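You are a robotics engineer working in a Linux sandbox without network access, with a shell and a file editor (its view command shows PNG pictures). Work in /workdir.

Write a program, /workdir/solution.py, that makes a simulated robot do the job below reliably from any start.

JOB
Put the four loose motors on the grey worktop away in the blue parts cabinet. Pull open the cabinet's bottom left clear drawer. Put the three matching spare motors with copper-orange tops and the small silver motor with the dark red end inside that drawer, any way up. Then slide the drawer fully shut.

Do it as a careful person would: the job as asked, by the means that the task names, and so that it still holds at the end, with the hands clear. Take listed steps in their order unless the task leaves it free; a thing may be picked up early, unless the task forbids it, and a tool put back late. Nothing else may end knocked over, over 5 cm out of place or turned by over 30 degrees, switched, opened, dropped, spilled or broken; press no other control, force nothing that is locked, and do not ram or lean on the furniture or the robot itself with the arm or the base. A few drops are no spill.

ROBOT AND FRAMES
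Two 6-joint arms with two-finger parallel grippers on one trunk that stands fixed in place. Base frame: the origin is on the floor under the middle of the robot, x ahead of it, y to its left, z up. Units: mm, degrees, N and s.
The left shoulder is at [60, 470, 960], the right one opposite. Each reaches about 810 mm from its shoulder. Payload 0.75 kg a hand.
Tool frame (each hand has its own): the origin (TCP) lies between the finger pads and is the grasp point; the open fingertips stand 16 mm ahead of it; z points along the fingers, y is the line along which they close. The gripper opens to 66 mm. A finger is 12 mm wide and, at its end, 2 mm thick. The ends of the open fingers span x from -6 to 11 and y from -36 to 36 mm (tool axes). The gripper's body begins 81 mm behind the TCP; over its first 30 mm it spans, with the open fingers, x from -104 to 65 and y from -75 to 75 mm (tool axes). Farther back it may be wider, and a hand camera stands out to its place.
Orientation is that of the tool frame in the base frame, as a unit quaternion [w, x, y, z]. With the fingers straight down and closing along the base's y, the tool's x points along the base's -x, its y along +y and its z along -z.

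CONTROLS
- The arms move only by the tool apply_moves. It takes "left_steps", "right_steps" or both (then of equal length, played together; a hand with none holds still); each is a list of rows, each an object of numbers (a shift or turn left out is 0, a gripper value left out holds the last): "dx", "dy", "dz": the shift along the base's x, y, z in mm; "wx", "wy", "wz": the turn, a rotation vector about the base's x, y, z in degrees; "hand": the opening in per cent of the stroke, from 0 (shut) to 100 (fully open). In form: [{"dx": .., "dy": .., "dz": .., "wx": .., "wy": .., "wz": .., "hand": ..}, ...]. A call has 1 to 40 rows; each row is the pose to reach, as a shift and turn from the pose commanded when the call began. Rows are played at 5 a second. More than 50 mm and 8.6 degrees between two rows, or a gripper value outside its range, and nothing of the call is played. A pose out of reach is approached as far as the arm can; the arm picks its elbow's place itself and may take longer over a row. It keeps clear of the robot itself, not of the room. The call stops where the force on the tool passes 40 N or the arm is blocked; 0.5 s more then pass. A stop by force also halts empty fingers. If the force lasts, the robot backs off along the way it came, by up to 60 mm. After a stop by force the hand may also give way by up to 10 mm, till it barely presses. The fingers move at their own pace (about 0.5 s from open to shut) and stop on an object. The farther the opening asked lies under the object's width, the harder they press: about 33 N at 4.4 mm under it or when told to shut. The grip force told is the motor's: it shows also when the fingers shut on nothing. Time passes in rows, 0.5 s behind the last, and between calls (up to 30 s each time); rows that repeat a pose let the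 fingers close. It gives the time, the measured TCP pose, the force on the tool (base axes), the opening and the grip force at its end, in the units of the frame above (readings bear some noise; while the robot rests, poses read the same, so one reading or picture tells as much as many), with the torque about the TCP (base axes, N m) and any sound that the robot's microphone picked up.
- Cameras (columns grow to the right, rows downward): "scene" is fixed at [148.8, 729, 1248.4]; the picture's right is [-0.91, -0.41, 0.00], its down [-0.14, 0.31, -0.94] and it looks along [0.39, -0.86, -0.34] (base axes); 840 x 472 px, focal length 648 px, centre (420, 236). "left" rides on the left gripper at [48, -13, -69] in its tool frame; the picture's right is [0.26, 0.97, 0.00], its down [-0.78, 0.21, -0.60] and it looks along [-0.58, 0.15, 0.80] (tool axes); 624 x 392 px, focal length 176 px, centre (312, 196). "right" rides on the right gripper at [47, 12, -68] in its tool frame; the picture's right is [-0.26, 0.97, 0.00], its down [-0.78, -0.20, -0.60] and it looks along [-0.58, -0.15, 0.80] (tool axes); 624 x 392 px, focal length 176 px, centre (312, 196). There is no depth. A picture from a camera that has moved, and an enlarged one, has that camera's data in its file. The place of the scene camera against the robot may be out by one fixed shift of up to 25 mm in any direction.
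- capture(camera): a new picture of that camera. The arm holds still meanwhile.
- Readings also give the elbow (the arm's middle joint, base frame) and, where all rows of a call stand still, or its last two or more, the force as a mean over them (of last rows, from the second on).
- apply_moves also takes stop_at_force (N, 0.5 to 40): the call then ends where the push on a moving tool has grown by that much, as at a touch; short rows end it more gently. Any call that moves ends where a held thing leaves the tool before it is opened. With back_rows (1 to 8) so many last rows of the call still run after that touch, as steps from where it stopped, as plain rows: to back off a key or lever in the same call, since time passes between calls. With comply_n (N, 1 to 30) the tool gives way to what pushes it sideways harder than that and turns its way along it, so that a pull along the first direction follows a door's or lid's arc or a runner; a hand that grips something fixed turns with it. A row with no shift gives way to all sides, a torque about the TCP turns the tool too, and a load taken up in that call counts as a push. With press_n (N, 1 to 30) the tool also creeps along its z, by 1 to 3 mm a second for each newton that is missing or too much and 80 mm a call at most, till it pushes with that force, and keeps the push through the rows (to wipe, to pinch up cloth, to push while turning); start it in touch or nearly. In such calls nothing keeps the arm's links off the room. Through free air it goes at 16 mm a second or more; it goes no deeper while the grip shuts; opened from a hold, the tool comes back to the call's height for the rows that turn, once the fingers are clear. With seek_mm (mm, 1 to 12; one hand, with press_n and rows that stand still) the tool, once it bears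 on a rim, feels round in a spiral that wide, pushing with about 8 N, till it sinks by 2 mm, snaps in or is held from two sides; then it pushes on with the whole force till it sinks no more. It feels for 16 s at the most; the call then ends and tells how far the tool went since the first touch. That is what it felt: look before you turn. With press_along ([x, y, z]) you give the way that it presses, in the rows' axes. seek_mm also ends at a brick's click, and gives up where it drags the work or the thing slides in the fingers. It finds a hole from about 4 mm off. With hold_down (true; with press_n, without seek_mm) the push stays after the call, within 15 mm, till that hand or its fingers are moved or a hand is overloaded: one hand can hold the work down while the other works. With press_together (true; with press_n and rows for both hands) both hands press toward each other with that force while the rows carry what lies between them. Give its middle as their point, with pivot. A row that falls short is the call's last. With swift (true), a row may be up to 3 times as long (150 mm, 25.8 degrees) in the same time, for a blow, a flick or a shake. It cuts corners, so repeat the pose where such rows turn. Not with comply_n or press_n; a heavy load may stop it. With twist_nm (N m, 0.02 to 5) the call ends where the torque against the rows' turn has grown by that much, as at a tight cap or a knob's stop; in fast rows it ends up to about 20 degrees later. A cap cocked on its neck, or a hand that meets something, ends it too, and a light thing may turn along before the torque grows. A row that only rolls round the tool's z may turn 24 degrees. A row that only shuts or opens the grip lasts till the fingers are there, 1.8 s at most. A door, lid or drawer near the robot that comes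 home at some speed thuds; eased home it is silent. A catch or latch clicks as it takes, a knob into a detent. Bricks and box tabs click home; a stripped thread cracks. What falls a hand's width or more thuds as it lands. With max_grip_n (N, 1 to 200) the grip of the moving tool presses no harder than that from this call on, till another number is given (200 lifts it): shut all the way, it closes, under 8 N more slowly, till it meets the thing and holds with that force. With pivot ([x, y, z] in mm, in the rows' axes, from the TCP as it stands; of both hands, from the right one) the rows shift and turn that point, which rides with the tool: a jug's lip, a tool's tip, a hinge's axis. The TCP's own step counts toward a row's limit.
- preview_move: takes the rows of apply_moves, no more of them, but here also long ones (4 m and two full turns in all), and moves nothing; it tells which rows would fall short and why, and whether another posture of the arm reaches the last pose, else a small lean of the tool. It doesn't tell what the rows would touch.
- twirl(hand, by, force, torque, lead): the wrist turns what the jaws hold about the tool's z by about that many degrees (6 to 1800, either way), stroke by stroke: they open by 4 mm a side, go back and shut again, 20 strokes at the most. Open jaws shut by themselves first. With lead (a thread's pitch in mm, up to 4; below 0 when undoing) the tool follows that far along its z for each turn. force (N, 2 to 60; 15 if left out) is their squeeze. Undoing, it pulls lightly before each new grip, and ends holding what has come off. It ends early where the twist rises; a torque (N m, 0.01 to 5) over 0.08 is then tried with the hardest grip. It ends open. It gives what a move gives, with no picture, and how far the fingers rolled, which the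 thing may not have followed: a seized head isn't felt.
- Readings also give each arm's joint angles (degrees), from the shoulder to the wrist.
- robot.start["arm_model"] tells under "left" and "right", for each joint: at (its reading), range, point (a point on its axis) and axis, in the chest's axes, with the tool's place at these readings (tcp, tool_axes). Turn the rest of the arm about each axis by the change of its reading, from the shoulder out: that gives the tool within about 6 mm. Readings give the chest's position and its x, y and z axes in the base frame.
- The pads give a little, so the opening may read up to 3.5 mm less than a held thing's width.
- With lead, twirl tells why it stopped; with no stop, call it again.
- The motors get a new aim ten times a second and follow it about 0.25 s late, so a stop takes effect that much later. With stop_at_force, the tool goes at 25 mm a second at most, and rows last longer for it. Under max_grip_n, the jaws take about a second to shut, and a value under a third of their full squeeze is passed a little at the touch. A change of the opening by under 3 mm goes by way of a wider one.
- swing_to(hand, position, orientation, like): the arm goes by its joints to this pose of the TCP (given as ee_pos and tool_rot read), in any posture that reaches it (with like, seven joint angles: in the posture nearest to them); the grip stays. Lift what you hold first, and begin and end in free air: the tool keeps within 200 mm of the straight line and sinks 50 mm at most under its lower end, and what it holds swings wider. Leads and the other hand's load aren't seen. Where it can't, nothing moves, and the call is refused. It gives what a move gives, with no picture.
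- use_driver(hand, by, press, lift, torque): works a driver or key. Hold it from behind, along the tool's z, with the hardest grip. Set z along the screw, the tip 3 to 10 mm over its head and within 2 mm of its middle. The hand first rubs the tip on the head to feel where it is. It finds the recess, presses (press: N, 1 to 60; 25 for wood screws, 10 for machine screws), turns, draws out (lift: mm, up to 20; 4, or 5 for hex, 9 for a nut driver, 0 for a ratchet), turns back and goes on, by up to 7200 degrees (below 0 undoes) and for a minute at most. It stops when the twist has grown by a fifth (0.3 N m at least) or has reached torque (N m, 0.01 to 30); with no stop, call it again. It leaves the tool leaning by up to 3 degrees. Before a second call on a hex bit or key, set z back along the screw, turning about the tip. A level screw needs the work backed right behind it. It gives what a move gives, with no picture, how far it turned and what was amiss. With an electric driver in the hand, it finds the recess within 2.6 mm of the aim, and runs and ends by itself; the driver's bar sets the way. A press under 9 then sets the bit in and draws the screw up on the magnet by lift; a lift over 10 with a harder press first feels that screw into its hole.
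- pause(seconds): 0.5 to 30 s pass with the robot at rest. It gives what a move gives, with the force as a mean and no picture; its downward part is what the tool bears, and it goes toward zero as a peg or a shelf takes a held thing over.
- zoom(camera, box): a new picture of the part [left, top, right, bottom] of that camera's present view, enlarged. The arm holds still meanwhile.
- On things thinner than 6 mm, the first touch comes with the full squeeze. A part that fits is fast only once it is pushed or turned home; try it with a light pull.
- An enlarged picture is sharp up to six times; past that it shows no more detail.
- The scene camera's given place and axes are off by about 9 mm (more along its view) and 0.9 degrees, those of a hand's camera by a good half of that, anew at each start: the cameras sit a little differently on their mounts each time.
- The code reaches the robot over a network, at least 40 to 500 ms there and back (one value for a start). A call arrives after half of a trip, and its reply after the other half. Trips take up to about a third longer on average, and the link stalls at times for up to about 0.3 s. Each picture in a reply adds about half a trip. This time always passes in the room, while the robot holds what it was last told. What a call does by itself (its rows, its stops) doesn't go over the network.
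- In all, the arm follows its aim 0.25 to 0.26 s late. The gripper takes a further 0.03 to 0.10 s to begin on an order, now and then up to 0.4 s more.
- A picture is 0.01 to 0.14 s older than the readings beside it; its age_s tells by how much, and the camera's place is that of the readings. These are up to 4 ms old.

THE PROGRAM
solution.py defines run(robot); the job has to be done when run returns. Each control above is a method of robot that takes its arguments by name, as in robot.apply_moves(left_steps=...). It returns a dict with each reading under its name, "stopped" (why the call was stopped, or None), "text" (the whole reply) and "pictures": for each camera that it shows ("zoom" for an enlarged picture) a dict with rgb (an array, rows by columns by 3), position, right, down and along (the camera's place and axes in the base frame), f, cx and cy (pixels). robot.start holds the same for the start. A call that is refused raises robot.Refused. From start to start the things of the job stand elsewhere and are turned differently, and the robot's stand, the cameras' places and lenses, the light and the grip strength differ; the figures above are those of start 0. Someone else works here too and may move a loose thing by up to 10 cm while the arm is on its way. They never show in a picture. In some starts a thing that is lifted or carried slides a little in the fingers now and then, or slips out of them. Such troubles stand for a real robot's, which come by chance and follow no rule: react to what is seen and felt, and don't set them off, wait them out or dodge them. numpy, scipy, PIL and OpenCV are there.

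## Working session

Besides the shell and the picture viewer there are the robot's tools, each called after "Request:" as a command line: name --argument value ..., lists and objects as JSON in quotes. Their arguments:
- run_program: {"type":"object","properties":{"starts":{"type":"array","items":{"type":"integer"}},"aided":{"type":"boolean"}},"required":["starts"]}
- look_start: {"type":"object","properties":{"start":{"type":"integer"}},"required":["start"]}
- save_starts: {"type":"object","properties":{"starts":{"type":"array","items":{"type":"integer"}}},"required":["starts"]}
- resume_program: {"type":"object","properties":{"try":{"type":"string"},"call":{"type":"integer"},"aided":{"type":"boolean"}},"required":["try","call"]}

Start 0 reads:
clock: 0.0
left_ee_pos: [342.2, 241.2, 1086.6]
left_tool_rot: [-0.005, 0.0, 1.0, 0.004]
left_force: [1.2, -0.1, 0.1]
left_moment: [0.03, 0.01, 0.02]
left_width: 66.3
left_grip_force: 0.1
left_joint angles: [39.1, 1.4, 0.0, 83.3, -0.1, 96.0, 39.0]
left_elbow: [111.7, 425.5, 1258.6]
right_ee_pos: [288.6, -33.1, 1058.3]
right_tool_rot: [-0.003, 0.0, 1.0, -0.006]
right_force: [0.0, 0.0, -0.4]
right_moment: [0.06, 0.01, 0.03]
right_width: 65.8
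right_grip_force: 0.1
right_joint angles: [62.4, 30.7, 0.0, 45.7, 0.0, 104.4, 62.3]
right_elbow: [155.0, -290.4, 1184.1]
chest position: [-0.1, 0.0, 959.9]
chest axes: [[1.0, -0.0002, 0.0], [0.0002, 1.0, 0.0], [0.0, 0.0, 1.0]]
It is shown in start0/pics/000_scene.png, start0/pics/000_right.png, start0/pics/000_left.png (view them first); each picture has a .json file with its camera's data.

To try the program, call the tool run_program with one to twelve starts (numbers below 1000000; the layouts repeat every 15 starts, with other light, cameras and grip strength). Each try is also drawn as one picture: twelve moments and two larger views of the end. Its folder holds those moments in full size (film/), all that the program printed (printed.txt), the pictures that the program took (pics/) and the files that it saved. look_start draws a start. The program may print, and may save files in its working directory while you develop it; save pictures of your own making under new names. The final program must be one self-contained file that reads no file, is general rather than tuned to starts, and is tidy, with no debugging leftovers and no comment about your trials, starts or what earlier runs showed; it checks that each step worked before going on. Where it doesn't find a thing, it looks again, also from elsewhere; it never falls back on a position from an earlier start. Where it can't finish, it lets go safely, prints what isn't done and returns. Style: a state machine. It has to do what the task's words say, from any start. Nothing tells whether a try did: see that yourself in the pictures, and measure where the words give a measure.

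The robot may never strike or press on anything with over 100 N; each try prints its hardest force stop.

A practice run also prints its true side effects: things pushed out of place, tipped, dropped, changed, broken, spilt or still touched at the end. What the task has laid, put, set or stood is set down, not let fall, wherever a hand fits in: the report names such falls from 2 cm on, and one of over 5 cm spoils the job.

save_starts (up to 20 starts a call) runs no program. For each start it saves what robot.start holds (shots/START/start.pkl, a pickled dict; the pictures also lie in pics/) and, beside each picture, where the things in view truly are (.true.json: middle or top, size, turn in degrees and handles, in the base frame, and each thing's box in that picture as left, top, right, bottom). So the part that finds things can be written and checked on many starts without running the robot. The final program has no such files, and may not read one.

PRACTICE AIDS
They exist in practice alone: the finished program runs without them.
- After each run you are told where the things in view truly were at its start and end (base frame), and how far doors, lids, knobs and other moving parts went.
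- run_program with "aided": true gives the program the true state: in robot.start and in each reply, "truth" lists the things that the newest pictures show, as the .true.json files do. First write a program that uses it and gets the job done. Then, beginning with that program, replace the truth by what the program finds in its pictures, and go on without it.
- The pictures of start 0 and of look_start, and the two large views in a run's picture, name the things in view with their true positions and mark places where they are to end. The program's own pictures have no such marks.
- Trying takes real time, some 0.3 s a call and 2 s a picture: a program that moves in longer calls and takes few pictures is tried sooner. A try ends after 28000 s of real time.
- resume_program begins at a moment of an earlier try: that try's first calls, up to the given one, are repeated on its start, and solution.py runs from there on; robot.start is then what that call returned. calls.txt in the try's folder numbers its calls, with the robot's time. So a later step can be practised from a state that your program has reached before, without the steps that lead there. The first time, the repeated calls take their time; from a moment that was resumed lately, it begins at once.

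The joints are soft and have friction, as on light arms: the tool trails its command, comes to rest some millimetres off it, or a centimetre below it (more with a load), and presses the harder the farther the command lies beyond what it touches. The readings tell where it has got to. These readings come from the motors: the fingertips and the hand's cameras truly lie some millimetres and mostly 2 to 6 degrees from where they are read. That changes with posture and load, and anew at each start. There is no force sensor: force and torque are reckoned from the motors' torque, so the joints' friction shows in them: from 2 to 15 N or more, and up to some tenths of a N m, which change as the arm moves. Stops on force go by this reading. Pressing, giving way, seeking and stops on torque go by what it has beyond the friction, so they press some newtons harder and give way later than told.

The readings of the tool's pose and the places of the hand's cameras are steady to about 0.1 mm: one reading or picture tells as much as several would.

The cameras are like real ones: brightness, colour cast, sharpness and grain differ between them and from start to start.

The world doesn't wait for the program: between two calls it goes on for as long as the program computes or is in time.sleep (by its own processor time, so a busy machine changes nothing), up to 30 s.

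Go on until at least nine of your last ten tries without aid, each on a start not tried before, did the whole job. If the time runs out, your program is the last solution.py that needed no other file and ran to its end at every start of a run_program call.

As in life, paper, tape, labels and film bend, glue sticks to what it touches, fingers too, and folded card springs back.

```bash
cd /workdir; ls -laR . | head -50; cat start0/pics/*.json; nproc; free -g; python3 -c "import cv2, scipy, numpy, sys; print(sys.version, cv2.__version__, scipy.__version__, numpy.__version__)"
```

```text
.:
total 16
drwxr-xr-x  4 agent agent 4096 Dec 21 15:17 .
drwxr-xr-x 22 root  root  4096 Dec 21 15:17 ..
drwxr-xr-x  2 agent agent 4096 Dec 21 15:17 pics
drwxr-xr-x  3 agent agent 4096 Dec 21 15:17 start0

./pics:
total 8
drwxr-xr-x 2 agent agent 4096 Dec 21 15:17 .
drwxr-xr-x 4 agent agent 4096 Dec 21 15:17 ..

./start0:
total 12
drwxr-xr-x 3 agent agent 4096 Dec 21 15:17 .
drwxr-xr-x 4 agent agent 4096 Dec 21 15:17 ..
drwxr-xr-x 2 agent agent 4096 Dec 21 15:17 pics

./start0/pics:
total 1144
drwxr-xr-x 2 agent agent   4096 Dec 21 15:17 .
drwxr-xr-x 3 agent agent   4096 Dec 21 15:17 ..
-rw-r--r-- 1 agent agent    195 Jan  1  1970 000_left.json
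-rw-r--r-- 1 agent agent 322931 Jan  1  1970 000_left.png
-rw-r--r-- 1 agent agent    198 Jan  1  1970 000_right.json
-rw-r--r-- 1 agent agent 338113 Jan  1  1970 000_right.png
-rw-r--r-- 1 agent agent    196 Jan  1  1970 000_scene.json
-rw-r--r-- 1 agent agent 483759 Jan  1  1970 000_scene.png
{"position": [295.1, 228.1, 1155.2], "right": [-0.2556, 0.9667, 0.0095], "down": [0.7801, 0.2004, 0.5926], "along": [0.571, 0.1589, -0.8054], "f": 176.0, "cx": 312.0, "cy": 196.0, "age_s": 0.128}{"position": [243.0, -19.6, 1126.5], "right": [0.2553, 0.9668, -0.0145], "down": [0.7792, -0.1968, 0.5951], "along": [0.5724, -0.1632, -0.8036], "f": 176.0, "cx": 312.0, "cy": 196.0, "age_s": 0.115}{"position": [148.8, 729.0, 1248.4], "right": [-0.9101, -0.4144, 0.0], "down": [-0.1398, 0.307, -0.9414], "along": [0.3901, -0.8568, -0.3373], "f": 648.4, "cx": 420.0, "cy": 236.0, "age_s": 0.132}2
               total        used        free      shared  buff/cache   available
Mem:               3           0           3           0           0           3
Swap:              0           0           0
3.13.15 (main, Aug  5 2026, 12:25:43) [GCC 15.3.0] 4.12.0 1.16.1 2.3.5
```

View /workdir/start0/pics/000_scene.png

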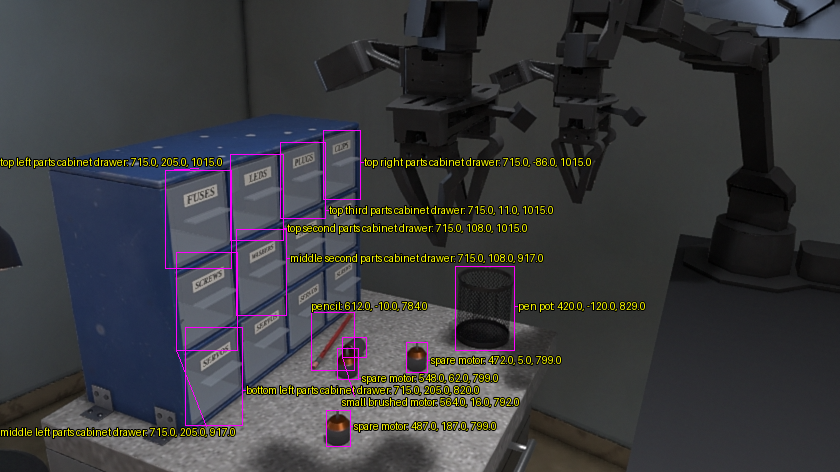

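View /workdir/start0/pics/000_right.png

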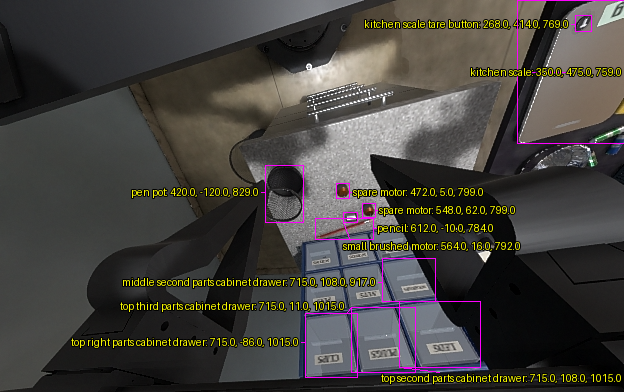

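View /workdir/start0/pics/000_left.png

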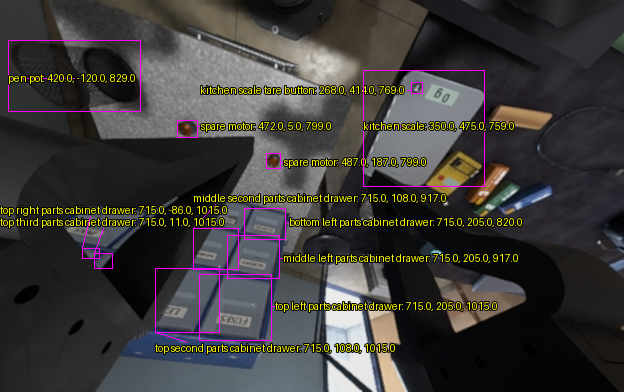

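Request:
save_starts --starts '[0,1,2,3,4,5,6,7,8,9,10,11,12,13,14]'

```text
shots/0: start.pkl, pics/000_scene.true.json, pics/000_right.true.json, pics/000_left.true.json
shots/1: start.pkl, pics/000_scene.true.json, pics/000_right.true.json, pics/000_left.true.json
shots/2: start.pkl, pics/000_scene.true.json, pics/000_right.true.json, pics/000_left.true.json
shots/3: start.pkl, pics/000_scene.true.json, pics/000_right.true.json, pics/000_left.true.json
shots/4: start.pkl, pics/000_scene.true.json, pics/000_right.true.json, pics/000_left.true.json
shots/5: start.pkl, pics/000_scene.true.json, pics/000_right.true.json, pics/000_left.true.json
shots/6: start.pkl, pics/000_scene.true.json, pics/000_right.true.json, pics/000_left.true.json
shots/7: start.pkl, pics/000_scene.true.json, pics/000_right.true.json, pics/000_left.true.json
shots/8: start.pkl, pics/000_scene.true.json, pics/000_right.true.json, pics/000_left.true.json
shots/9: start.pkl, pics/000_scene.true.json, pics/000_right.true.json, pics/000_left.true.json
shots/10: start.pkl, pics/000_scene.true.json, pics/000_right.true.json, pics/000_left.true.json
shots/11: start.pkl, pics/000_scene.true.json, pics/000_right.true.json, pics/000_left.true.json
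shots/12: start.pkl, pics/000_scene.true.json, pics/000_right.true.json, pics/000_left.true.json
shots/13: start.pkl, pics/000_scene.true.json, pics/000_right.true.json, pics/000_left.true.json
shots/14: start.pkl, pics/000_scene.true.json, pics/000_right.true.json, pics/000_left.true.json
```

```bash
cd /workdir; ls shots/0 shots/0/pics; cat shots/0/pics/000_scene.true.json; echo; python3 -c "
import pickle, numpy as np
s=pickle.load(open('shots/0/start.pkl','rb'))
for k,v in s.items():
    if k=='pictures':
        for c,p in v.items(): print(c,{a:(b.shape if a=='rgb' else b) for a,b in p.items()})
    else: print(k,repr(v))
"
```

```text
shots/0:
pics
start.pkl

shots/0/pics:
000_left.json
000_left.png
000_left.true.json
000_right.json
000_right.png
000_right.true.json
000_scene.json
000_scene.png
000_scene.true.json
{"time_s": 0.0, "things": [{"name": "bottom left parts cabinet drawer", "centre": [715.0, 205.0, 820.0], "handles": [[632.0, 205.0, 837.0]], "moves": "slides", "axis": [-1.0, 0.0, 0.0], "now": 0.0, "shut_open": [0.0, 125.0], "box": [185, 327, 242, 425]}, {"name": "spare motor", "centre": [487.0, 187.0, 799.0], "size": [28.0, 28.0, 39.0], "yaw": -65.0, "tilt": 0, "foot_top_z": [780.0, 819.0], "box": [326, 410, 350, 446]}, {"name": "spare motor", "centre": [472.0, 5.0, 799.0], "size": [28.0, 28.0, 39.0], "yaw": -90.0, "tilt": 0, "foot_top_z": [780.0, 819.0], "box": [406, 342, 427, 372]}, {"name": "spare motor", "centre": [548.0, 62.0, 799.0], "size": [28.0, 28.0, 39.0], "yaw": 177.0, "tilt": 0, "foot_top_z": [780.0, 819.0], "box": [337, 348, 358, 379]}, {"name": "small brushed motor", "centre": [564.0, 16.0, 792.0], "size": [24.0, 27.0, 24.0], "yaw": 175.0, "tilt": 0, "foot_top_z": [780.0, 804.0], "box": [342, 337, 366, 357]}, {"name": "pen pot", "centre":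 [420.0, -120.0, 829.0], "size": [80.0, 80.0, 98.0], "yaw": -90.0, "tilt": 0, "foot_top_z": [780.0, 878.0], "box": [455, 266, 514, 350]}, {"name": "kitchen scale tare button", "centre": [268.0, 414.0, 769.0], "handles": [[268.0, 414.0, 771.0]], "moves": "slides", "axis": [0.0, 0.0, -1.0], "now": -0.0, "shut_open": [0.0, 2.0]}, {"name": "top left parts cabinet drawer", "centre": [715.0, 205.0, 1015.0], "handles": [[632.0, 205.0, 1032.0]], "moves": "slides", "axis": [-1.0, 0.0, 0.0], "now": 0.0, "shut_open": [0.0, 125.0], "box": [165, 170, 231, 268]}, {"name": "kitchen scale", "centre": [350.0, 475.0, 759.0], "size": [170.0, 220.0, 18.0], "yaw": -86.0, "tilt": 0, "foot_top_z": [750.0, 768.0]}, {"name": "top second parts cabinet drawer", "centre": [715.0, 108.0, 1015.0], "handles": [[632.0, 108.0, 1032.0]], "moves": "slides", "axis": [-1.0, 0.0, 0.0], "now": 0.0, "shut_open": [0.0, 125.0], "box": [230, 154, 283, 240]}, {"name": "middle left parts cabinet drawer", "centre": [715.0, 205.0, 917.0], "handles": [[632.0, 205.0, 934.0]], "moves": "slides", "axis": [-1.0, 0.0, 0.0], "now": 0.0, "shut_open": [0.0, 125.0], "box": [176, 252, 237, 350]}, {"name": "pencil", "centre": [612.0, -10.0, 784.0], "size": [172.0, 8.0, 8.0], "yaw": -78.0, "tilt": 0, "foot_top_z": [780.0, 788.0], "box": [311, 312, 354, 370]}, {"name": "middle second parts cabinet drawer", "centre": [715.0, 108.0, 917.0], "handles": [[632.0, 108.0, 934.0]], "moves": "slides", "axis": [-1.0, 0.0, 0.0], "now": 0.0, "shut_open": [0.0, 125.0], "box": [236, 229, 286, 315]}, {"name": "top third parts cabinet drawer", "centre": [715.0, 11.0, 1015.0], "handles": [[632.0, 11.0, 1032.0]], "moves": "slides", "axis": [-1.0, 0.0, 0.0], "now": 0.0, "shut_open": [0.0, 125.0], "box": [280, 142, 325, 218]}, {"name": "top right parts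 cabinet drawer", "centre": [715.0, -86.0, 1015.0], "handles": [[632.0, -86.0, 1032.0]], "moves": "slides", "axis": [-1.0, 0.0, 0.0], "now": 0.0, "shut_open": [0.0, 125.0], "box": [323, 130, 360, 199]}]}
stopped None
text 'clock: 0.0\nleft_ee_pos: [342.2, 241.2, 1086.6]\nleft_tool_rot: [-0.005, 0.0, 1.0, 0.004]\nleft_force: [1.2, -0.1, 0.1]\nleft_moment: [0.03, 0.01, 0.02]\nleft_width: 66.3\nleft_grip_force: 0.1\nleft_joint angles: [39.1, 1.4, 0.0, 83.3, -0.1, 96.0, 39.0]\nleft_elbow: [111.7, 425.5, 1258.6]\nright_ee_pos: [288.6, -33.1, 1058.3]\nright_tool_rot: [-0.003, 0.0, 1.0, -0.006]\nright_force: [0.0, 0.0, -0.4]\nright_moment: [0.06, 0.01, 0.03]\nright_width: 65.8\nright_grip_force: 0.1\nright_joint angles: [62.4, 30.7, 0.0, 45.7, 0.0, 104.4, 62.3]\nright_elbow: [155.0, -290.4, 1184.1]\nchest position: [-0.1, 0.0, 959.9]\nchest axes: [[1.0, -0.0002, 0.0], [0.0002, 1.0, 0.0], [0.0, 0.0, 1.0]]'
clock 0.0
left_ee_pos [342.2, 241.2, 1086.6]
left_tool_rot [-0.005, 0.0, 1.0, 0.004]
left_force [1.2, -0.1, 0.1]
left_moment [0.03, 0.01, 0.02]
left_width 66.3
left_grip_force 0.1
left_joint angles [39.1, 1.4, 0.0, 83.3, -0.1, 96.0, 39.0]
left_elbow [111.7, 425.5, 1258.6]
right_ee_pos [288.6, -33.1, 1058.3]
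right_tool_rot [-0.003, 0.0, 1.0, -0.006]
right_force [0.0, 0.0, -0.4]
right_moment [0.06, 0.01, 0.03]
right_width 65.8
right_grip_force 0.1
right_joint angles [62.4, 30.7, 0.0, 45.7, 0.0, 104.4, 62.3]
right_elbow [155.0, -290.4, 1184.1]
chest position [-0.1, 0.0, 959.9]
chest axes [[1.0, -0.0002, 0.0], [0.0002, 1.0, 0.0], [0.0, 0.0, 1.0]]
scene {'position': array([ 148.8,  729. , 1248.4]), 'right': array([-0.9101, -0.4144,  0.    ]), 'down': array([-0.1398,  0.307 , -0.9414]), 'along': array([ 0.3901, -0.8568, -0.3373]), 'f': 648.4, 'cx': 420.0, 'cy': 236.0, 'age_s': 0.132, 'rgb': (472, 840, 3)}
right {'position': array([ 243. ,  -19.6, 1126.5]), 'right': array([ 0.2553,  0.9668, -0.0145]), 'down': array([ 0.7792, -0.1968,  0.5951]), 'along': array([ 0.5724, -0.1632, -0.8036]), 'f': 176.0, 'cx': 312.0, 'cy': 196.0, 'age_s': 0.115, 'rgb': (392, 624, 3)}
left {'position': array([ 295.1,  228.1, 1155.2]), 'right': array([-0.2556,  0.9667,  0.0095]), 'down': array([0.7801, 0.2004, 0.5926]), 'along': array([ 0.571 ,  0.1589, -0.8054]), 'f': 176.0, 'cx': 312.0, 'cy': 196.0, 'age_s': 0.128, 'rgb': (392, 624, 3)}
arm_model {'left': {'at': [39.08, 1.42, 0.0, 83.26, -0.06, 96.01, 39.02], 'range': [[-175.0, 175.0], [-104.0, 70.0], [0.0, 0.0], [2.0, 178.0], [-175.0, 175.0], [-105.0, 126.0], [-175.0, 175.0]], 'point': [[60.0, 470.0, -48.0], [60.0, 470.0, 0.0], [60.0, 470.0, 0.0], [112.0, 427.8, 298.4], [266.6, 302.3, 317.0], [343.9, 239.5, 326.2], [342.9, 240.4, 221.5]], 'axis': [[0.0, 0.0, -1.0], [0.6304, 0.7763, 0.0], [0.0, 0.0, 0.0], [0.6304, 0.7763, 0.0], [-0.7729, 0.6277, -0.0927], [0.6303, 0.7763, 0.0011], [0.0088, -0.0085, 0.9999]], 'slides': [False, False, False, False, False, False, False], 'tcp': [342.2, 241.2, 126.5], 'tool_axes': [[-1.0, 0.0002, 0.008], [0.0002, 1.0, 0.0085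], [-0.008, 0.0085, -0.9999]]}, 'right': {'at': [62.39, 30.72, 0.0, 45.67, 0.01, 104.45, 62.31], 'range': [[-175.0, 175.0], [-104.0, 70.0], [0.0, 0.0], [2.0, 178.0], [-175.0, 175.0], [-105.0, 126.0], [-175.0, 175.0]], 'point': [[60.0, -470.0, -48.1], [60.0, -470.0, 0.0], [60.0, -470.0, 0.0], [154.8, -288.8, 227.5], [244.8, -116.6, 274.5], [289.9, -30.5, 298.1], [289.2, -31.8, 193.3]], 'axis': [[0.0, 0.0, 1.0], [-0.8861, 0.4635, 0.0], [0.0, 0.0, 0.0], [-0.8861, 0.4635, 0.0], [0.4505, 0.8612, 0.2353], [-0.8861, 0.4634, 0.0002], [-0.007, -0.0129, -0.9999]], 'slides': [False, False, False, False, False, False, False], 'tcp': [288.6, -33.0, 98.3], 'tool_axes': [[-1.0, -0.0005, 0.0062], [-0.0006, 0.9999, -0.0129], [-0.0062, -0.0129, -0.9999]]}}
```

```bash
cd /workdir; mkdir -p dev; cat > dev/show_starts.py <<'E'
import pickle, json, numpy as np, cv2, glob
for i in range(15):
    s=pickle.load(open(f'shots/{i}/start.pkl','rb'))
    th={}
    print('start',i, s['left_ee_pos'], s['right_ee_pos'], s['chest position'], s['chest axes'][0], 'cam', s['pictures']['scene']['position'], s['pictures']['scene']['along'], s['pictures']['scene']['f'], s['pictures']['left']['f'], s['pictures']['right']['f'])
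    t=json.load(open(f'shots/{i}/pics/000_scene.true.json'))['things']
    for x in t:
        if 'drawer' in x['name'] and 'bottom left' not in x['name']: continue
        print('   ',x['name'],x['centre'],x.get('handles',''),x.get('axis',''),x.get('size',''),x.get('yaw',''),x.get('tilt',''),x.get('foot_top_z',''), 'BOX' if 'box' in x else '')
ims=[pickle.load(open(f'shots/{i}/start.pkl','rb'))['pictures']['scene']['rgb'] for i in range(15)]
for k in range(0,15,4):
    g=ims[k:k+4]
    while len(g)<4: g.append(np.zeros_like(g[0]))
    m=np.vstack([np.hstack(g[:2]),np.hstack(g[2:])])
    cv2.imwrite(f'dev/scene_{k}.png',m[...,::-1])
E
python3 dev/show_starts.py
```

```text
start 0 [342.2, 241.2, 1086.6] [288.6, -33.1, 1058.3] [-0.1, 0.0, 959.9] [1.0, -0.0002, 0.0] cam [ 148.8  729.  1248.4] [ 0.3901 -0.8568 -0.3373] 648.4 176.0 176.0
    bottom left parts cabinet drawer [715.0, 205.0, 820.0] [[632.0, 205.0, 837.0]] [-1.0, 0.0, 0.0]     BOX
    spare motor [487.0, 187.0, 799.0]   [28.0, 28.0, 39.0] -65.0 0 [780.0, 819.0] BOX
    spare motor [472.0, 5.0, 799.0]   [28.0, 28.0, 39.0] -90.0 0 [780.0, 819.0] BOX
    spare motor [548.0, 62.0, 799.0]   [28.0, 28.0, 39.0] 177.0 0 [780.0, 819.0] BOX
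    small brushed motor [564.0, 16.0, 792.0]   [24.0, 27.0, 24.0] 175.0 0 [780.0, 804.0] BOX
    pen pot [420.0, -120.0, 829.0]   [80.0, 80.0, 98.0] -90.0 0 [780.0, 878.0] BOX
    kitchen scale tare button [268.0, 414.0, 769.0] [[268.0, 414.0, 771.0]] [0.0, 0.0, -1.0]     
    kitchen scale [350.0, 475.0, 759.0]   [170.0, 220.0, 18.0] -86.0 0 [750.0, 768.0] 
    pencil [612.0, -10.0, 784.0]   [172.0, 8.0, 8.0] -78.0 0 [780.0, 788.0] BOX
start 1 [282.7, 214.0, 1139.9] [277.0, -84.4, 1084.7] [0.0, 0.1, 960.0] [1.0, -0.0002, 0.0] cam [ 558.8 -710.8 1217.1] [-0.1824  0.9418 -0.2825] 648.4 176.0 176.0
    bottom left parts cabinet drawer [765.0, 155.0, 820.0] [[682.0, 155.0, 837.0]] [-1.0, 0.0, 0.0]     BOX
    spare motor [393.0, 158.0, 799.0]   [28.0, 28.0, 39.0] 116.0 0 [780.0, 819.0] BOX
    spare motor [414.0, -3.0, 799.0]   [28.0, 28.0, 39.0] -68.0 0 [780.0, 819.0] BOX
    spare motor [466.0, 24.0, 799.0]   [28.0, 28.0, 39.0] 107.0 0 [780.0, 819.0] BOX
    small brushed motor [501.0, -35.0, 792.0]   [24.0, 27.0, 24.0] -90.0 0 [780.0, 804.0] BOX
    pen pot [470.0, -170.0, 829.0]   [80.0, 80.0, 98.0] -90.0 0 [780.0, 878.0] BOX
    kitchen scale tare button [318.0, 364.0, 769.0] [[318.0, 364.0, 771.0]] [0.0, 0.0, -1.0]     BOX
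    pencil [548.0, -60.0, 784.0]   [172.0, 8.0, 8.0] -78.0 0 [780.0, 788.0] BOX
    kitchen scale [400.0, 425.0, 759.0]   [170.0, 220.0, 18.0] -86.0 0 [750.0, 768.0] BOX
start 2 [188.2, 469.6, 914.2] [187.7, -470.2, 913.4] [-1.3, -14.2, 959.9] [1.0, 0.0, 0.0015] cam [ 300.  1224.1 1429.2] [ 0.0842 -0.9324 -0.3514] 648.4 176.0 176.0
    bottom left parts cabinet drawer [715.0, 105.0, 820.0] [[632.0, 105.0, 837.0]] [-1.0, 0.0, 0.0]     BOX
    spare motor [396.0, 129.0, 799.0]   [28.0, 28.0, 39.0] -4.0 0 [780.0, 819.0] BOX
    spare motor [408.0, 32.0, 799.0]   [28.0, 28.0, 39.0] 179.0 0 [780.0, 819.0] BOX
    spare motor [485.0, 141.0, 799.0]   [28.0, 28.0, 39.0] 145.0 0 [780.0, 819.0] BOX
    small brushed motor [486.0, 71.0, 792.0]   [24.0, 27.0, 24.0] -174.0 0 [780.0, 804.0] BOX
    bench brush [250.0, 540.0, 764.0]   [110.0, 30.0, 28.0] -80.0 0 [750.0, 778.0] 
    kitchen scale tare button [268.0, 314.0, 769.0] [[268.0, 314.0, 771.0]] [0.0, 0.0, -1.0]     BOX
    kitchen scale [350.0, 375.0, 759.0]   [170.0, 220.0, 18.0] -86.0 0 [750.0, 768.0] BOX
    battery tin [49.0, 609.0, 774.0]   [170.0, 130.0, 50.0] -90.0 0 [749.0, 800.0] 
    test button [413.0, 493.0, 771.0]  [0.0, 0.0, -1.0]     
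    cell tester [400.0, 520.0, 765.0]   [80.0, 100.0, 30.0] -99.0 0 [750.0, 780.0] 
    battery pack [395.0, 620.0, 764.0]   [105.0, 34.0, 29.0] 13.0 0 [750.0, 779.0] 
    aa battery [494.0, 500.0, 757.0]   [50.0, 14.0, 15.0] -70.0 13 [748.0, 766.0] 
    pen pot [420.0, -220.0, 829.0]   [80.0, 80.0, 98.0] -90.0 0 [780.0, 878.0] BOX
    battery pack [425.0, 680.0, 764.0]   [105.0, 34.0, 29.0] -4.0 0 [750.0, 779.0] 
    aa battery [500.0, 566.0, 757.0]   [50.0, 14.0, 15.0] -18.0 13 [748.0, 766.0] 
start 3 [293.2, 199.3, 1104.5] [286.2, -43.0, 1058.5] [0.1, 0.0, 960.0] [1.0, -0.0002, 0.0] cam [ 222.8 -628.8 1164.5] [ 0.1833  0.9564 -0.2273] 648.4 176.0 176.0
    bottom left parts cabinet drawer [715.0, 205.0, 820.0] [[632.0, 205.0, 837.0]] [-1.0, 0.0, 0.0]     BOX
    spare motor [374.0, 180.0, 799.0]   [28.0, 28.0, 39.0] -51.0 0 [780.0, 819.0] BOX
    spare motor [412.0, 19.0, 799.0]   [28.0, 28.0, 39.0] -128.0 0 [780.0, 819.0] BOX
    spare motor [497.0, 141.0, 799.0]   [28.0, 28.0, 39.0] 9.0 0 [780.0, 819.0] BOX
    small brushed motor [464.0, 89.0, 792.0]   [24.0, 27.0, 24.0] -64.0 0 [780.0, 804.0] BOX
    pen pot [420.0, -120.0, 829.0]   [80.0, 80.0, 98.0] -90.0 0 [780.0, 878.0] BOX
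    pencil [550.0, 34.0, 784.0]   [172.0, 8.0, 8.0] -78.0 0 [780.0, 788.0] BOX
    kitchen scale tare button [268.0, 414.0, 769.0] [[268.0, 414.0, 771.0]] [0.0, 0.0, -1.0]     BOX
start 4 [333.6, 306.5, 1061.4] [289.9, -8.8, 1058.7] [0.0, -0.1, 959.9] [1.0, 0.0, 0.0] cam [ 470.4 -597.4 1292.7] [-0.1231  0.9163 -0.3812] 648.4 176.0 176.0
    bottom left parts cabinet drawer [715.0, 206.0, 820.0] [[632.0, 206.0, 837.0]] [-1.0, 0.0, 0.0]     BOX
    spare motor [351.0, 267.0, 799.0]   [28.0, 28.0, 39.0] 20.0 0 [780.0, 819.0] BOX
    spare motor [420.0, 30.0, 799.0]   [28.0, 28.0, 39.0] 137.0 0 [780.0, 819.0] BOX
    spare motor [524.0, 220.0, 799.0]   [28.0, 28.0, 39.0] 120.0 0 [780.0, 819.0] BOX
    small brushed motor [481.0, 129.0, 792.0]   [24.0, 27.0, 24.0] -19.0 0 [780.0, 804.0] BOX
    pen pot [420.0, -120.0, 829.0]   [80.0, 80.0, 98.0] -90.0 0 [780.0, 878.0] BOX
    kitchen scale tare button [268.0, 414.0, 769.0] [[268.0, 414.0, 771.0]] [0.0, 0.0, -1.0]     BOX
    kitchen scale [350.0, 475.0, 759.0]   [170.0, 220.0, 18.0] -86.0 0 [750.0, 768.0] BOX
    pencil [550.0, 68.0, 784.0]   [172.0, 8.0, 8.0] -78.0 0 [780.0, 788.0] BOX
    steel parts dish [545.0, 500.0, 767.0]   [120.0, 117.0, 34.0] -90.0 0 [750.0, 784.0] BOX
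    cell tester [400.0, 620.0, 765.0]   [80.0, 100.0, 30.0] -99.0 0 [750.0, 780.0] BOX
start 5 [410.8, 374.7, 1103.0] [396.0, -471.1, 1036.9] [-0.1, -0.1, 960.0] [1.0, 0.0, 0.0] cam [ 363.9  754.1 1266.5] [ 0.1352 -0.8932 -0.4287] 598.2 176.0 176.0
    bottom left parts cabinet drawer [715.0, 256.0, 820.0] [[632.0, 256.0, 837.0]] [-1.0, 0.0, 0.0]     BOX
    spare motor [331.0, 204.0, 799.0]   [28.0, 28.0, 39.0] 2.0 0 [780.0, 819.0] BOX
    spare motor [459.0, 95.0, 799.0]   [28.0, 28.0, 39.0] -69.0 0 [780.0, 819.0] BOX
    spare motor [488.0, 236.0, 799.0]   [28.0, 28.0, 39.0] 8.0 0 [780.0, 819.0] BOX
    small brushed motor [490.0, 170.0, 792.0]   [24.0, 27.0, 24.0] 157.0 0 [780.0, 804.0] BOX
    kitchen scale tare button [268.0, 464.0, 769.0] [[268.0, 464.0, 771.0]] [0.0, 0.0, -1.0]     
    kitchen scale [350.0, 525.0, 759.0]   [170.0, 220.0, 18.0] -86.0 0 [750.0, 768.0] 
    pencil [550.0, 164.0, 784.0]   [172.0, 8.0, 8.0] -78.0 0 [780.0, 788.0] BOX
    steel parts dish [545.0, 550.0, 767.0]   [120.0, 117.0, 34.0] -90.0 0 [750.0, 784.0] 
    test button [413.0, 643.0, 771.0]  [0.0, 0.0, -1.0]     
    sprung minus contact [368.0, 649.0, 776.0]  [-0.16, -0.99, 0.0]     
    desk lamp [701.0, 520.0, 978.0]   [170.0, 374.0, 456.0] -115.0 0 [750.0, 1206.0] BOX
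start 6 [273.8, 224.8, 1146.2] [285.6, -49.9, 1058.6] [-0.1, 0.2, 959.9] [1.0, -0.0002, 0.0] cam [ 217.2  835.5 1159. ] [ 0.2601 -0.9372 -0.2323] 646.9 176.0 176.0
    bottom left parts cabinet drawer [715.0, 205.0, 820.0] [[632.0, 205.0, 837.0]] [-1.0, 0.0, 0.0]     BOX
    spare motor [382.0, 250.0, 799.0]   [28.0, 28.0, 39.0] 33.0 0 [780.0, 819.0] BOX
    spare motor [410.0, 71.0, 799.0]   [28.0, 28.0, 39.0] -103.0 0 [780.0, 819.0] BOX
    spare motor [458.0, 118.0, 799.0]   [28.0, 28.0, 39.0] -87.0 0 [780.0, 819.0] BOX
    small brushed motor [497.0, 55.0, 792.0]   [24.0, 27.0, 24.0] 78.0 0 [780.0, 804.0] BOX
    pen pot [420.0, -120.0, 829.0]   [80.0, 80.0, 98.0] -90.0 0 [780.0, 878.0] BOX
    pencil [550.0, 83.0, 784.0]   [172.0, 8.0, 8.0] -78.0 0 [780.0, 788.0] BOX
    kitchen scale tare button [268.0, 414.0, 769.0] [[268.0, 414.0, 771.0]] [0.0, 0.0, -1.0]     
start 7 [294.4, 197.6, 1103.4] [287.8, -38.9, 1058.6] [-0.0, -0.2, 960.1] [1.0, -0.0002, 0.0] cam [-218.7  500.6 1181.2] [ 0.7624 -0.5979 -0.2475] 648.4 176.0 176.0
    bottom left parts cabinet drawer [715.0, 205.0, 820.0] [[632.0, 205.0, 837.0]] [-1.0, 0.0, 0.0]     BOX
    spare motor [353.0, 148.0, 799.0]   [28.0, 28.0, 39.0] 106.0 0 [780.0, 819.0] BOX
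    spare motor [367.0, -9.0, 799.0]   [28.0, 28.0, 39.0] -25.0 0 [780.0, 819.0] BOX
    spare motor [444.0, 88.0, 799.0]   [28.0, 28.0, 39.0] -26.0 0 [780.0, 819.0] BOX
    small brushed motor [462.0, 15.0, 792.0]   [24.0, 27.0, 24.0] -90.0 0 [780.0, 804.0] BOX
    pen pot [420.0, -120.0, 829.0]   [80.0, 80.0, 98.0] -90.0 0 [780.0, 878.0] BOX
    pencil [508.0, -10.0, 784.0]   [172.0, 8.0, 8.0] -78.0 0 [780.0, 788.0] BOX
    kitchen scale tare button [268.0, 414.0, 769.0] [[268.0, 414.0, 771.0]] [0.0, 0.0, -1.0]     
    kitchen scale [350.0, 475.0, 759.0]   [170.0, 220.0, 18.0] -86.0 0 [750.0, 768.0] 
start 8 [400.4, 375.0, 1091.7] [286.2, -46.3, 1059.1] [0.0, -0.2, 960.1] [1.0, 0.0, 0.0] cam [ 256.3 -589.9 1333. ] [ 0.207   0.8773 -0.4331] 617.6 176.0 176.0
    bottom left parts cabinet drawer [765.0, 256.0, 820.0] [[682.0, 256.0, 837.0]] [-1.0, 0.0, 0.0]     BOX
    spare motor [474.0, 276.0, 799.0]   [28.0, 28.0, 39.0] -105.0 0 [780.0, 819.0] BOX
    spare motor [397.0, -33.0, 799.0]   [28.0, 28.0, 39.0] -4.0 0 [780.0, 819.0] BOX
    spare motor [492.0, 129.0, 799.0]   [28.0, 28.0, 39.0] 171.0 0 [780.0, 819.0] BOX
    small brushed motor [478.0, 56.0, 792.0]   [24.0, 27.0, 24.0] 4.0 0 [780.0, 804.0] BOX
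    pen pot [470.0, -70.0, 829.0]   [80.0, 80.0, 98.0] -90.0 0 [780.0, 878.0] BOX
    kitchen scale tare button [318.0, 464.0, 769.0] [[318.0, 464.0, 771.0]] [0.0, 0.0, -1.0]     
    kitchen scale [400.0, 525.0, 759.0]   [170.0, 220.0, 18.0] -86.0 0 [750.0, 768.0] BOX
    pencil [553.0, 40.0, 784.0]   [172.0, 8.0, 8.0] -78.0 0 [780.0, 788.0] BOX
    steel parts dish [595.0, 550.0, 767.0]   [120.0, 117.0, 34.0] -90.0 0 [750.0, 784.0] BOX
    test button [463.0, 643.0, 771.0]  [0.0, 0.0, -1.0]     
    cell tester [450.0, 670.0, 765.0]   [80.0, 100.0, 30.0] -99.0 0 [750.0, 780.0] BOX
start 9 [322.4, 267.0, 1103.0] [288.1, -34.7, 1058.4] [0.0, 0.1, 959.9] [1.0, 0.0, 0.0] cam [ 286.4  815.6 1308.5] [ 0.1627 -0.8879 -0.4304] 648.4 176.0 176.0
    bottom left parts cabinet drawer [715.0, 206.0, 820.0] [[632.0, 206.0, 837.0]] [-1.0, 0.0, 0.0]     BOX
    spare motor [364.0, 254.0, 799.0]   [28.0, 28.0, 39.0] -25.0 0 [780.0, 819.0] BOX
    spare motor [405.0, 106.0, 799.0]   [28.0, 28.0, 39.0] 22.0 0 [780.0, 819.0] BOX
    spare motor [492.0, 199.0, 799.0]   [28.0, 28.0, 39.0] 177.0 0 [780.0, 819.0] BOX
    small brushed motor [607.0, 84.0, 792.0]   [24.0, 27.0, 24.0] 40.0 0 [780.0, 804.0] BOX
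    pen pot [420.0, -120.0, 829.0]   [80.0, 80.0, 98.0] -90.0 0 [780.0, 878.0] BOX
    kitchen scale tare button [268.0, 414.0, 769.0] [[268.0, 414.0, 771.0]] [0.0, 0.0, -1.0]     
    kitchen scale [350.0, 475.0, 759.0]   [170.0, 220.0, 18.0] -86.0 0 [750.0, 768.0] 
    pencil [550.0, 100.0, 784.0]   [172.0, 8.0, 8.0] -78.0 0 [780.0, 788.0] BOX
start 10 [274.5, 225.0, 1138.6] [289.9, -4.6, 1058.2] [-0.0, 0.0, 959.9] [1.0, -0.0002, 0.0] cam [ 360.7  890.3 1183. ] [ 0.0673 -0.9661 -0.2492] 648.4 176.0 176.0
    bottom left parts cabinet drawer [715.0, 205.0, 820.0] [[632.0, 205.0, 837.0]] [-1.0, 0.0, 0.0]     BOX
    spare motor [394.0, 239.0, 799.0]   [28.0, 28.0, 39.0] -47.0 0 [780.0, 819.0] BOX
    spare motor [388.0, 119.0, 799.0]   [28.0, 28.0, 39.0] -60.0 0 [780.0, 819.0] BOX
    spare motor [467.0, 154.0, 799.0]   [28.0, 28.0, 39.0] -65.0 0 [780.0, 819.0] BOX
    small brushed motor [504.0, 97.0, 792.0]   [24.0, 27.0, 24.0] -90.0 0 [780.0, 804.0] BOX
    pen pot [420.0, -120.0, 829.0]   [80.0, 80.0, 98.0] -90.0 0 [780.0, 878.0] BOX
    pencil [550.0, 72.0, 784.0]   [172.0, 8.0, 8.0] -78.0 0 [780.0, 788.0] BOX
    kitchen scale tare button [268.0, 414.0, 769.0] [[268.0, 414.0, 771.0]] [0.0, 0.0, -1.0]     
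start 11 [307.9, 282.9, 1087.5] [286.3, -47.6, 1058.2] [0.1, 0.0, 960.1] [1.0, -0.0002, 0.0] cam [ 126.6 -574.  1141.3] [ 0.3184  0.9287 -0.1901] 648.4 176.0 176.0
    bottom left parts cabinet drawer [715.0, 205.0, 820.0] [[632.0, 205.0, 837.0]] [-1.0, 0.0, 0.0]     BOX
    spare motor [335.0, 215.0, 799.0]   [28.0, 28.0, 39.0] -47.0 0 [780.0, 819.0] BOX
    spare motor [407.0, 87.0, 799.0]   [28.0, 28.0, 39.0] 122.0 0 [780.0, 819.0] BOX
    spare motor [482.0, 157.0, 799.0]   [28.0, 28.0, 39.0] 174.0 0 [780.0, 819.0] BOX
    small brushed motor [504.0, 113.0, 792.0]   [24.0, 27.0, 24.0] -90.0 0 [780.0, 804.0] BOX
    pen pot [420.0, -120.0, 829.0]   [80.0, 80.0, 98.0] -90.0 0 [780.0, 878.0] BOX
    kitchen scale tare button [268.0, 414.0, 769.0] [[268.0, 414.0, 771.0]] [0.0, 0.0, -1.0]     BOX
    kitchen scale [350.0, 475.0, 759.0]   [170.0, 220.0, 18.0] -86.0 0 [750.0, 768.0] BOX
    pencil [550.0, 88.0, 784.0]   [172.0, 8.0, 8.0] -78.0 0 [780.0, 788.0] BOX
start 12 [350.3, 229.1, 1060.3] [285.6, -50.0, 1058.6] [0.1, -0.1, 959.9] [1.0, -0.0002, 0.0] cam [ 333.   815.  1279.3] [ 0.1244 -0.9134 -0.3875] 648.4 176.0 176.0
    bottom left parts cabinet drawer [715.0, 205.0, 820.0] [[632.0, 205.0, 837.0]] [-1.0, 0.0, 0.0]     BOX
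    spare motor [387.0, 60.0, 799.0]   [28.0, 28.0, 39.0] -80.0 0 [780.0, 819.0] BOX
    spare motor [423.0, 10.0, 799.0]   [28.0, 28.0, 39.0] -100.0 0 [780.0, 819.0] BOX
    spare motor [484.0, 127.0, 799.0]   [28.0, 28.0, 39.0] 130.0 0 [780.0, 819.0] BOX
    small brushed motor [504.0, 57.0, 792.0]   [24.0, 27.0, 24.0] -90.0 0 [780.0, 804.0] BOX
    pen pot [420.0, -120.0, 829.0]   [80.0, 80.0, 98.0] -90.0 0 [780.0, 878.0] BOX
    kitchen scale tare button [268.0, 414.0, 769.0] [[268.0, 414.0, 771.0]] [0.0, 0.0, -1.0]     
    kitchen scale [350.0, 475.0, 759.0]   [170.0, 220.0, 18.0] -86.0 0 [750.0, 768.0] 
    pencil [550.0, 32.0, 784.0]   [172.0, 8.0, 8.0] -78.0 0 [780.0, 788.0] BOX
    steel parts dish [545.0, 500.0, 767.0]   [120.0, 117.0, 34.0] -90.0 0 [750.0, 784.0] 
start 13 [327.6, 260.2, 1100.2] [286.5, -42.7, 1058.9] [0.1, -0.2, 959.9] [1.0, -0.0002, 0.0] cam [ 122.6  825.1 1162.1] [ 0.3414 -0.9125 -0.2253] 648.4 176.0 176.0
    bottom left parts cabinet drawer [715.0, 205.0, 820.0] [[632.0, 205.0, 837.0]] [-1.0, 0.0, 0.0]     BOX
    spare motor [411.0, 242.0, 799.0]   [28.0, 28.0, 39.0] -49.0 0 [780.0, 819.0] BOX
    spare motor [369.0, 82.0, 799.0]   [28.0, 28.0, 39.0] -124.0 0 [780.0, 819.0] BOX
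    spare motor [429.0, 123.0, 799.0]   [28.0, 28.0, 39.0] -135.0 0 [780.0, 819.0] BOX
    small brushed motor [504.0, 68.0, 792.0]   [24.0, 27.0, 24.0] -90.0 0 [780.0, 804.0] BOX
    pen pot [420.0, -120.0, 829.0]   [80.0, 80.0, 98.0] -90.0 0 [780.0, 878.0] BOX
    kitchen scale tare button [268.0, 414.0, 769.0] [[268.0, 414.0, 771.0]] [0.0, 0.0, -1.0]     
    pencil [550.0, 43.0, 784.0]   [172.0, 8.0, 8.0] -78.0 0 [780.0, 788.0] BOX
    kitchen scale [350.0, 475.0, 759.0]   [170.0, 220.0, 18.0] -86.0 0 [750.0, 768.0] 
start 14 [340.7, 242.7, 1097.7] [288.5, -27.5, 1058.7] [-0.1, -0.0, 959.9] [1.0, 0.0, 0.0] cam [ 220.7  802.6 1325.4] [ 0.2117 -0.8798 -0.4256] 648.4 176.0 176.0
    bottom left parts cabinet drawer [715.0, 206.0, 820.0] [[632.0, 206.0, 837.0]] [-1.0, 0.0, 0.0]     BOX
    spare motor [412.0, 205.0, 799.0]   [28.0, 28.0, 39.0] 150.0 0 [780.0, 819.0] BOX
    spare motor [358.0, -5.0, 799.0]   [28.0, 28.0, 39.0] 83.0 0 [780.0, 819.0] BOX
    spare motor [575.0, 67.0, 799.0]   [28.0, 28.0, 39.0] -167.0 0 [780.0, 819.0] BOX
    small brushed motor [565.0, 1.0, 792.0]   [24.0, 27.0, 24.0] 17.0 0 [780.0, 804.0] BOX
    pen pot [420.0, -120.0, 829.0]   [80.0, 80.0, 98.0] -90.0 0 [780.0, 878.0] BOX
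    pencil [496.0, -10.0, 784.0]   [172.0, 8.0, 8.0] -78.0 0 [780.0, 788.0] BOX
    kitchen scale tare button [268.0, 414.0, 769.0] [[268.0, 414.0, 771.0]] [0.0, 0.0, -1.0]     
    kitchen scale [350.0, 475.0, 759.0]   [170.0, 220.0, 18.0] -86.0 0 [750.0, 768.0] 
```

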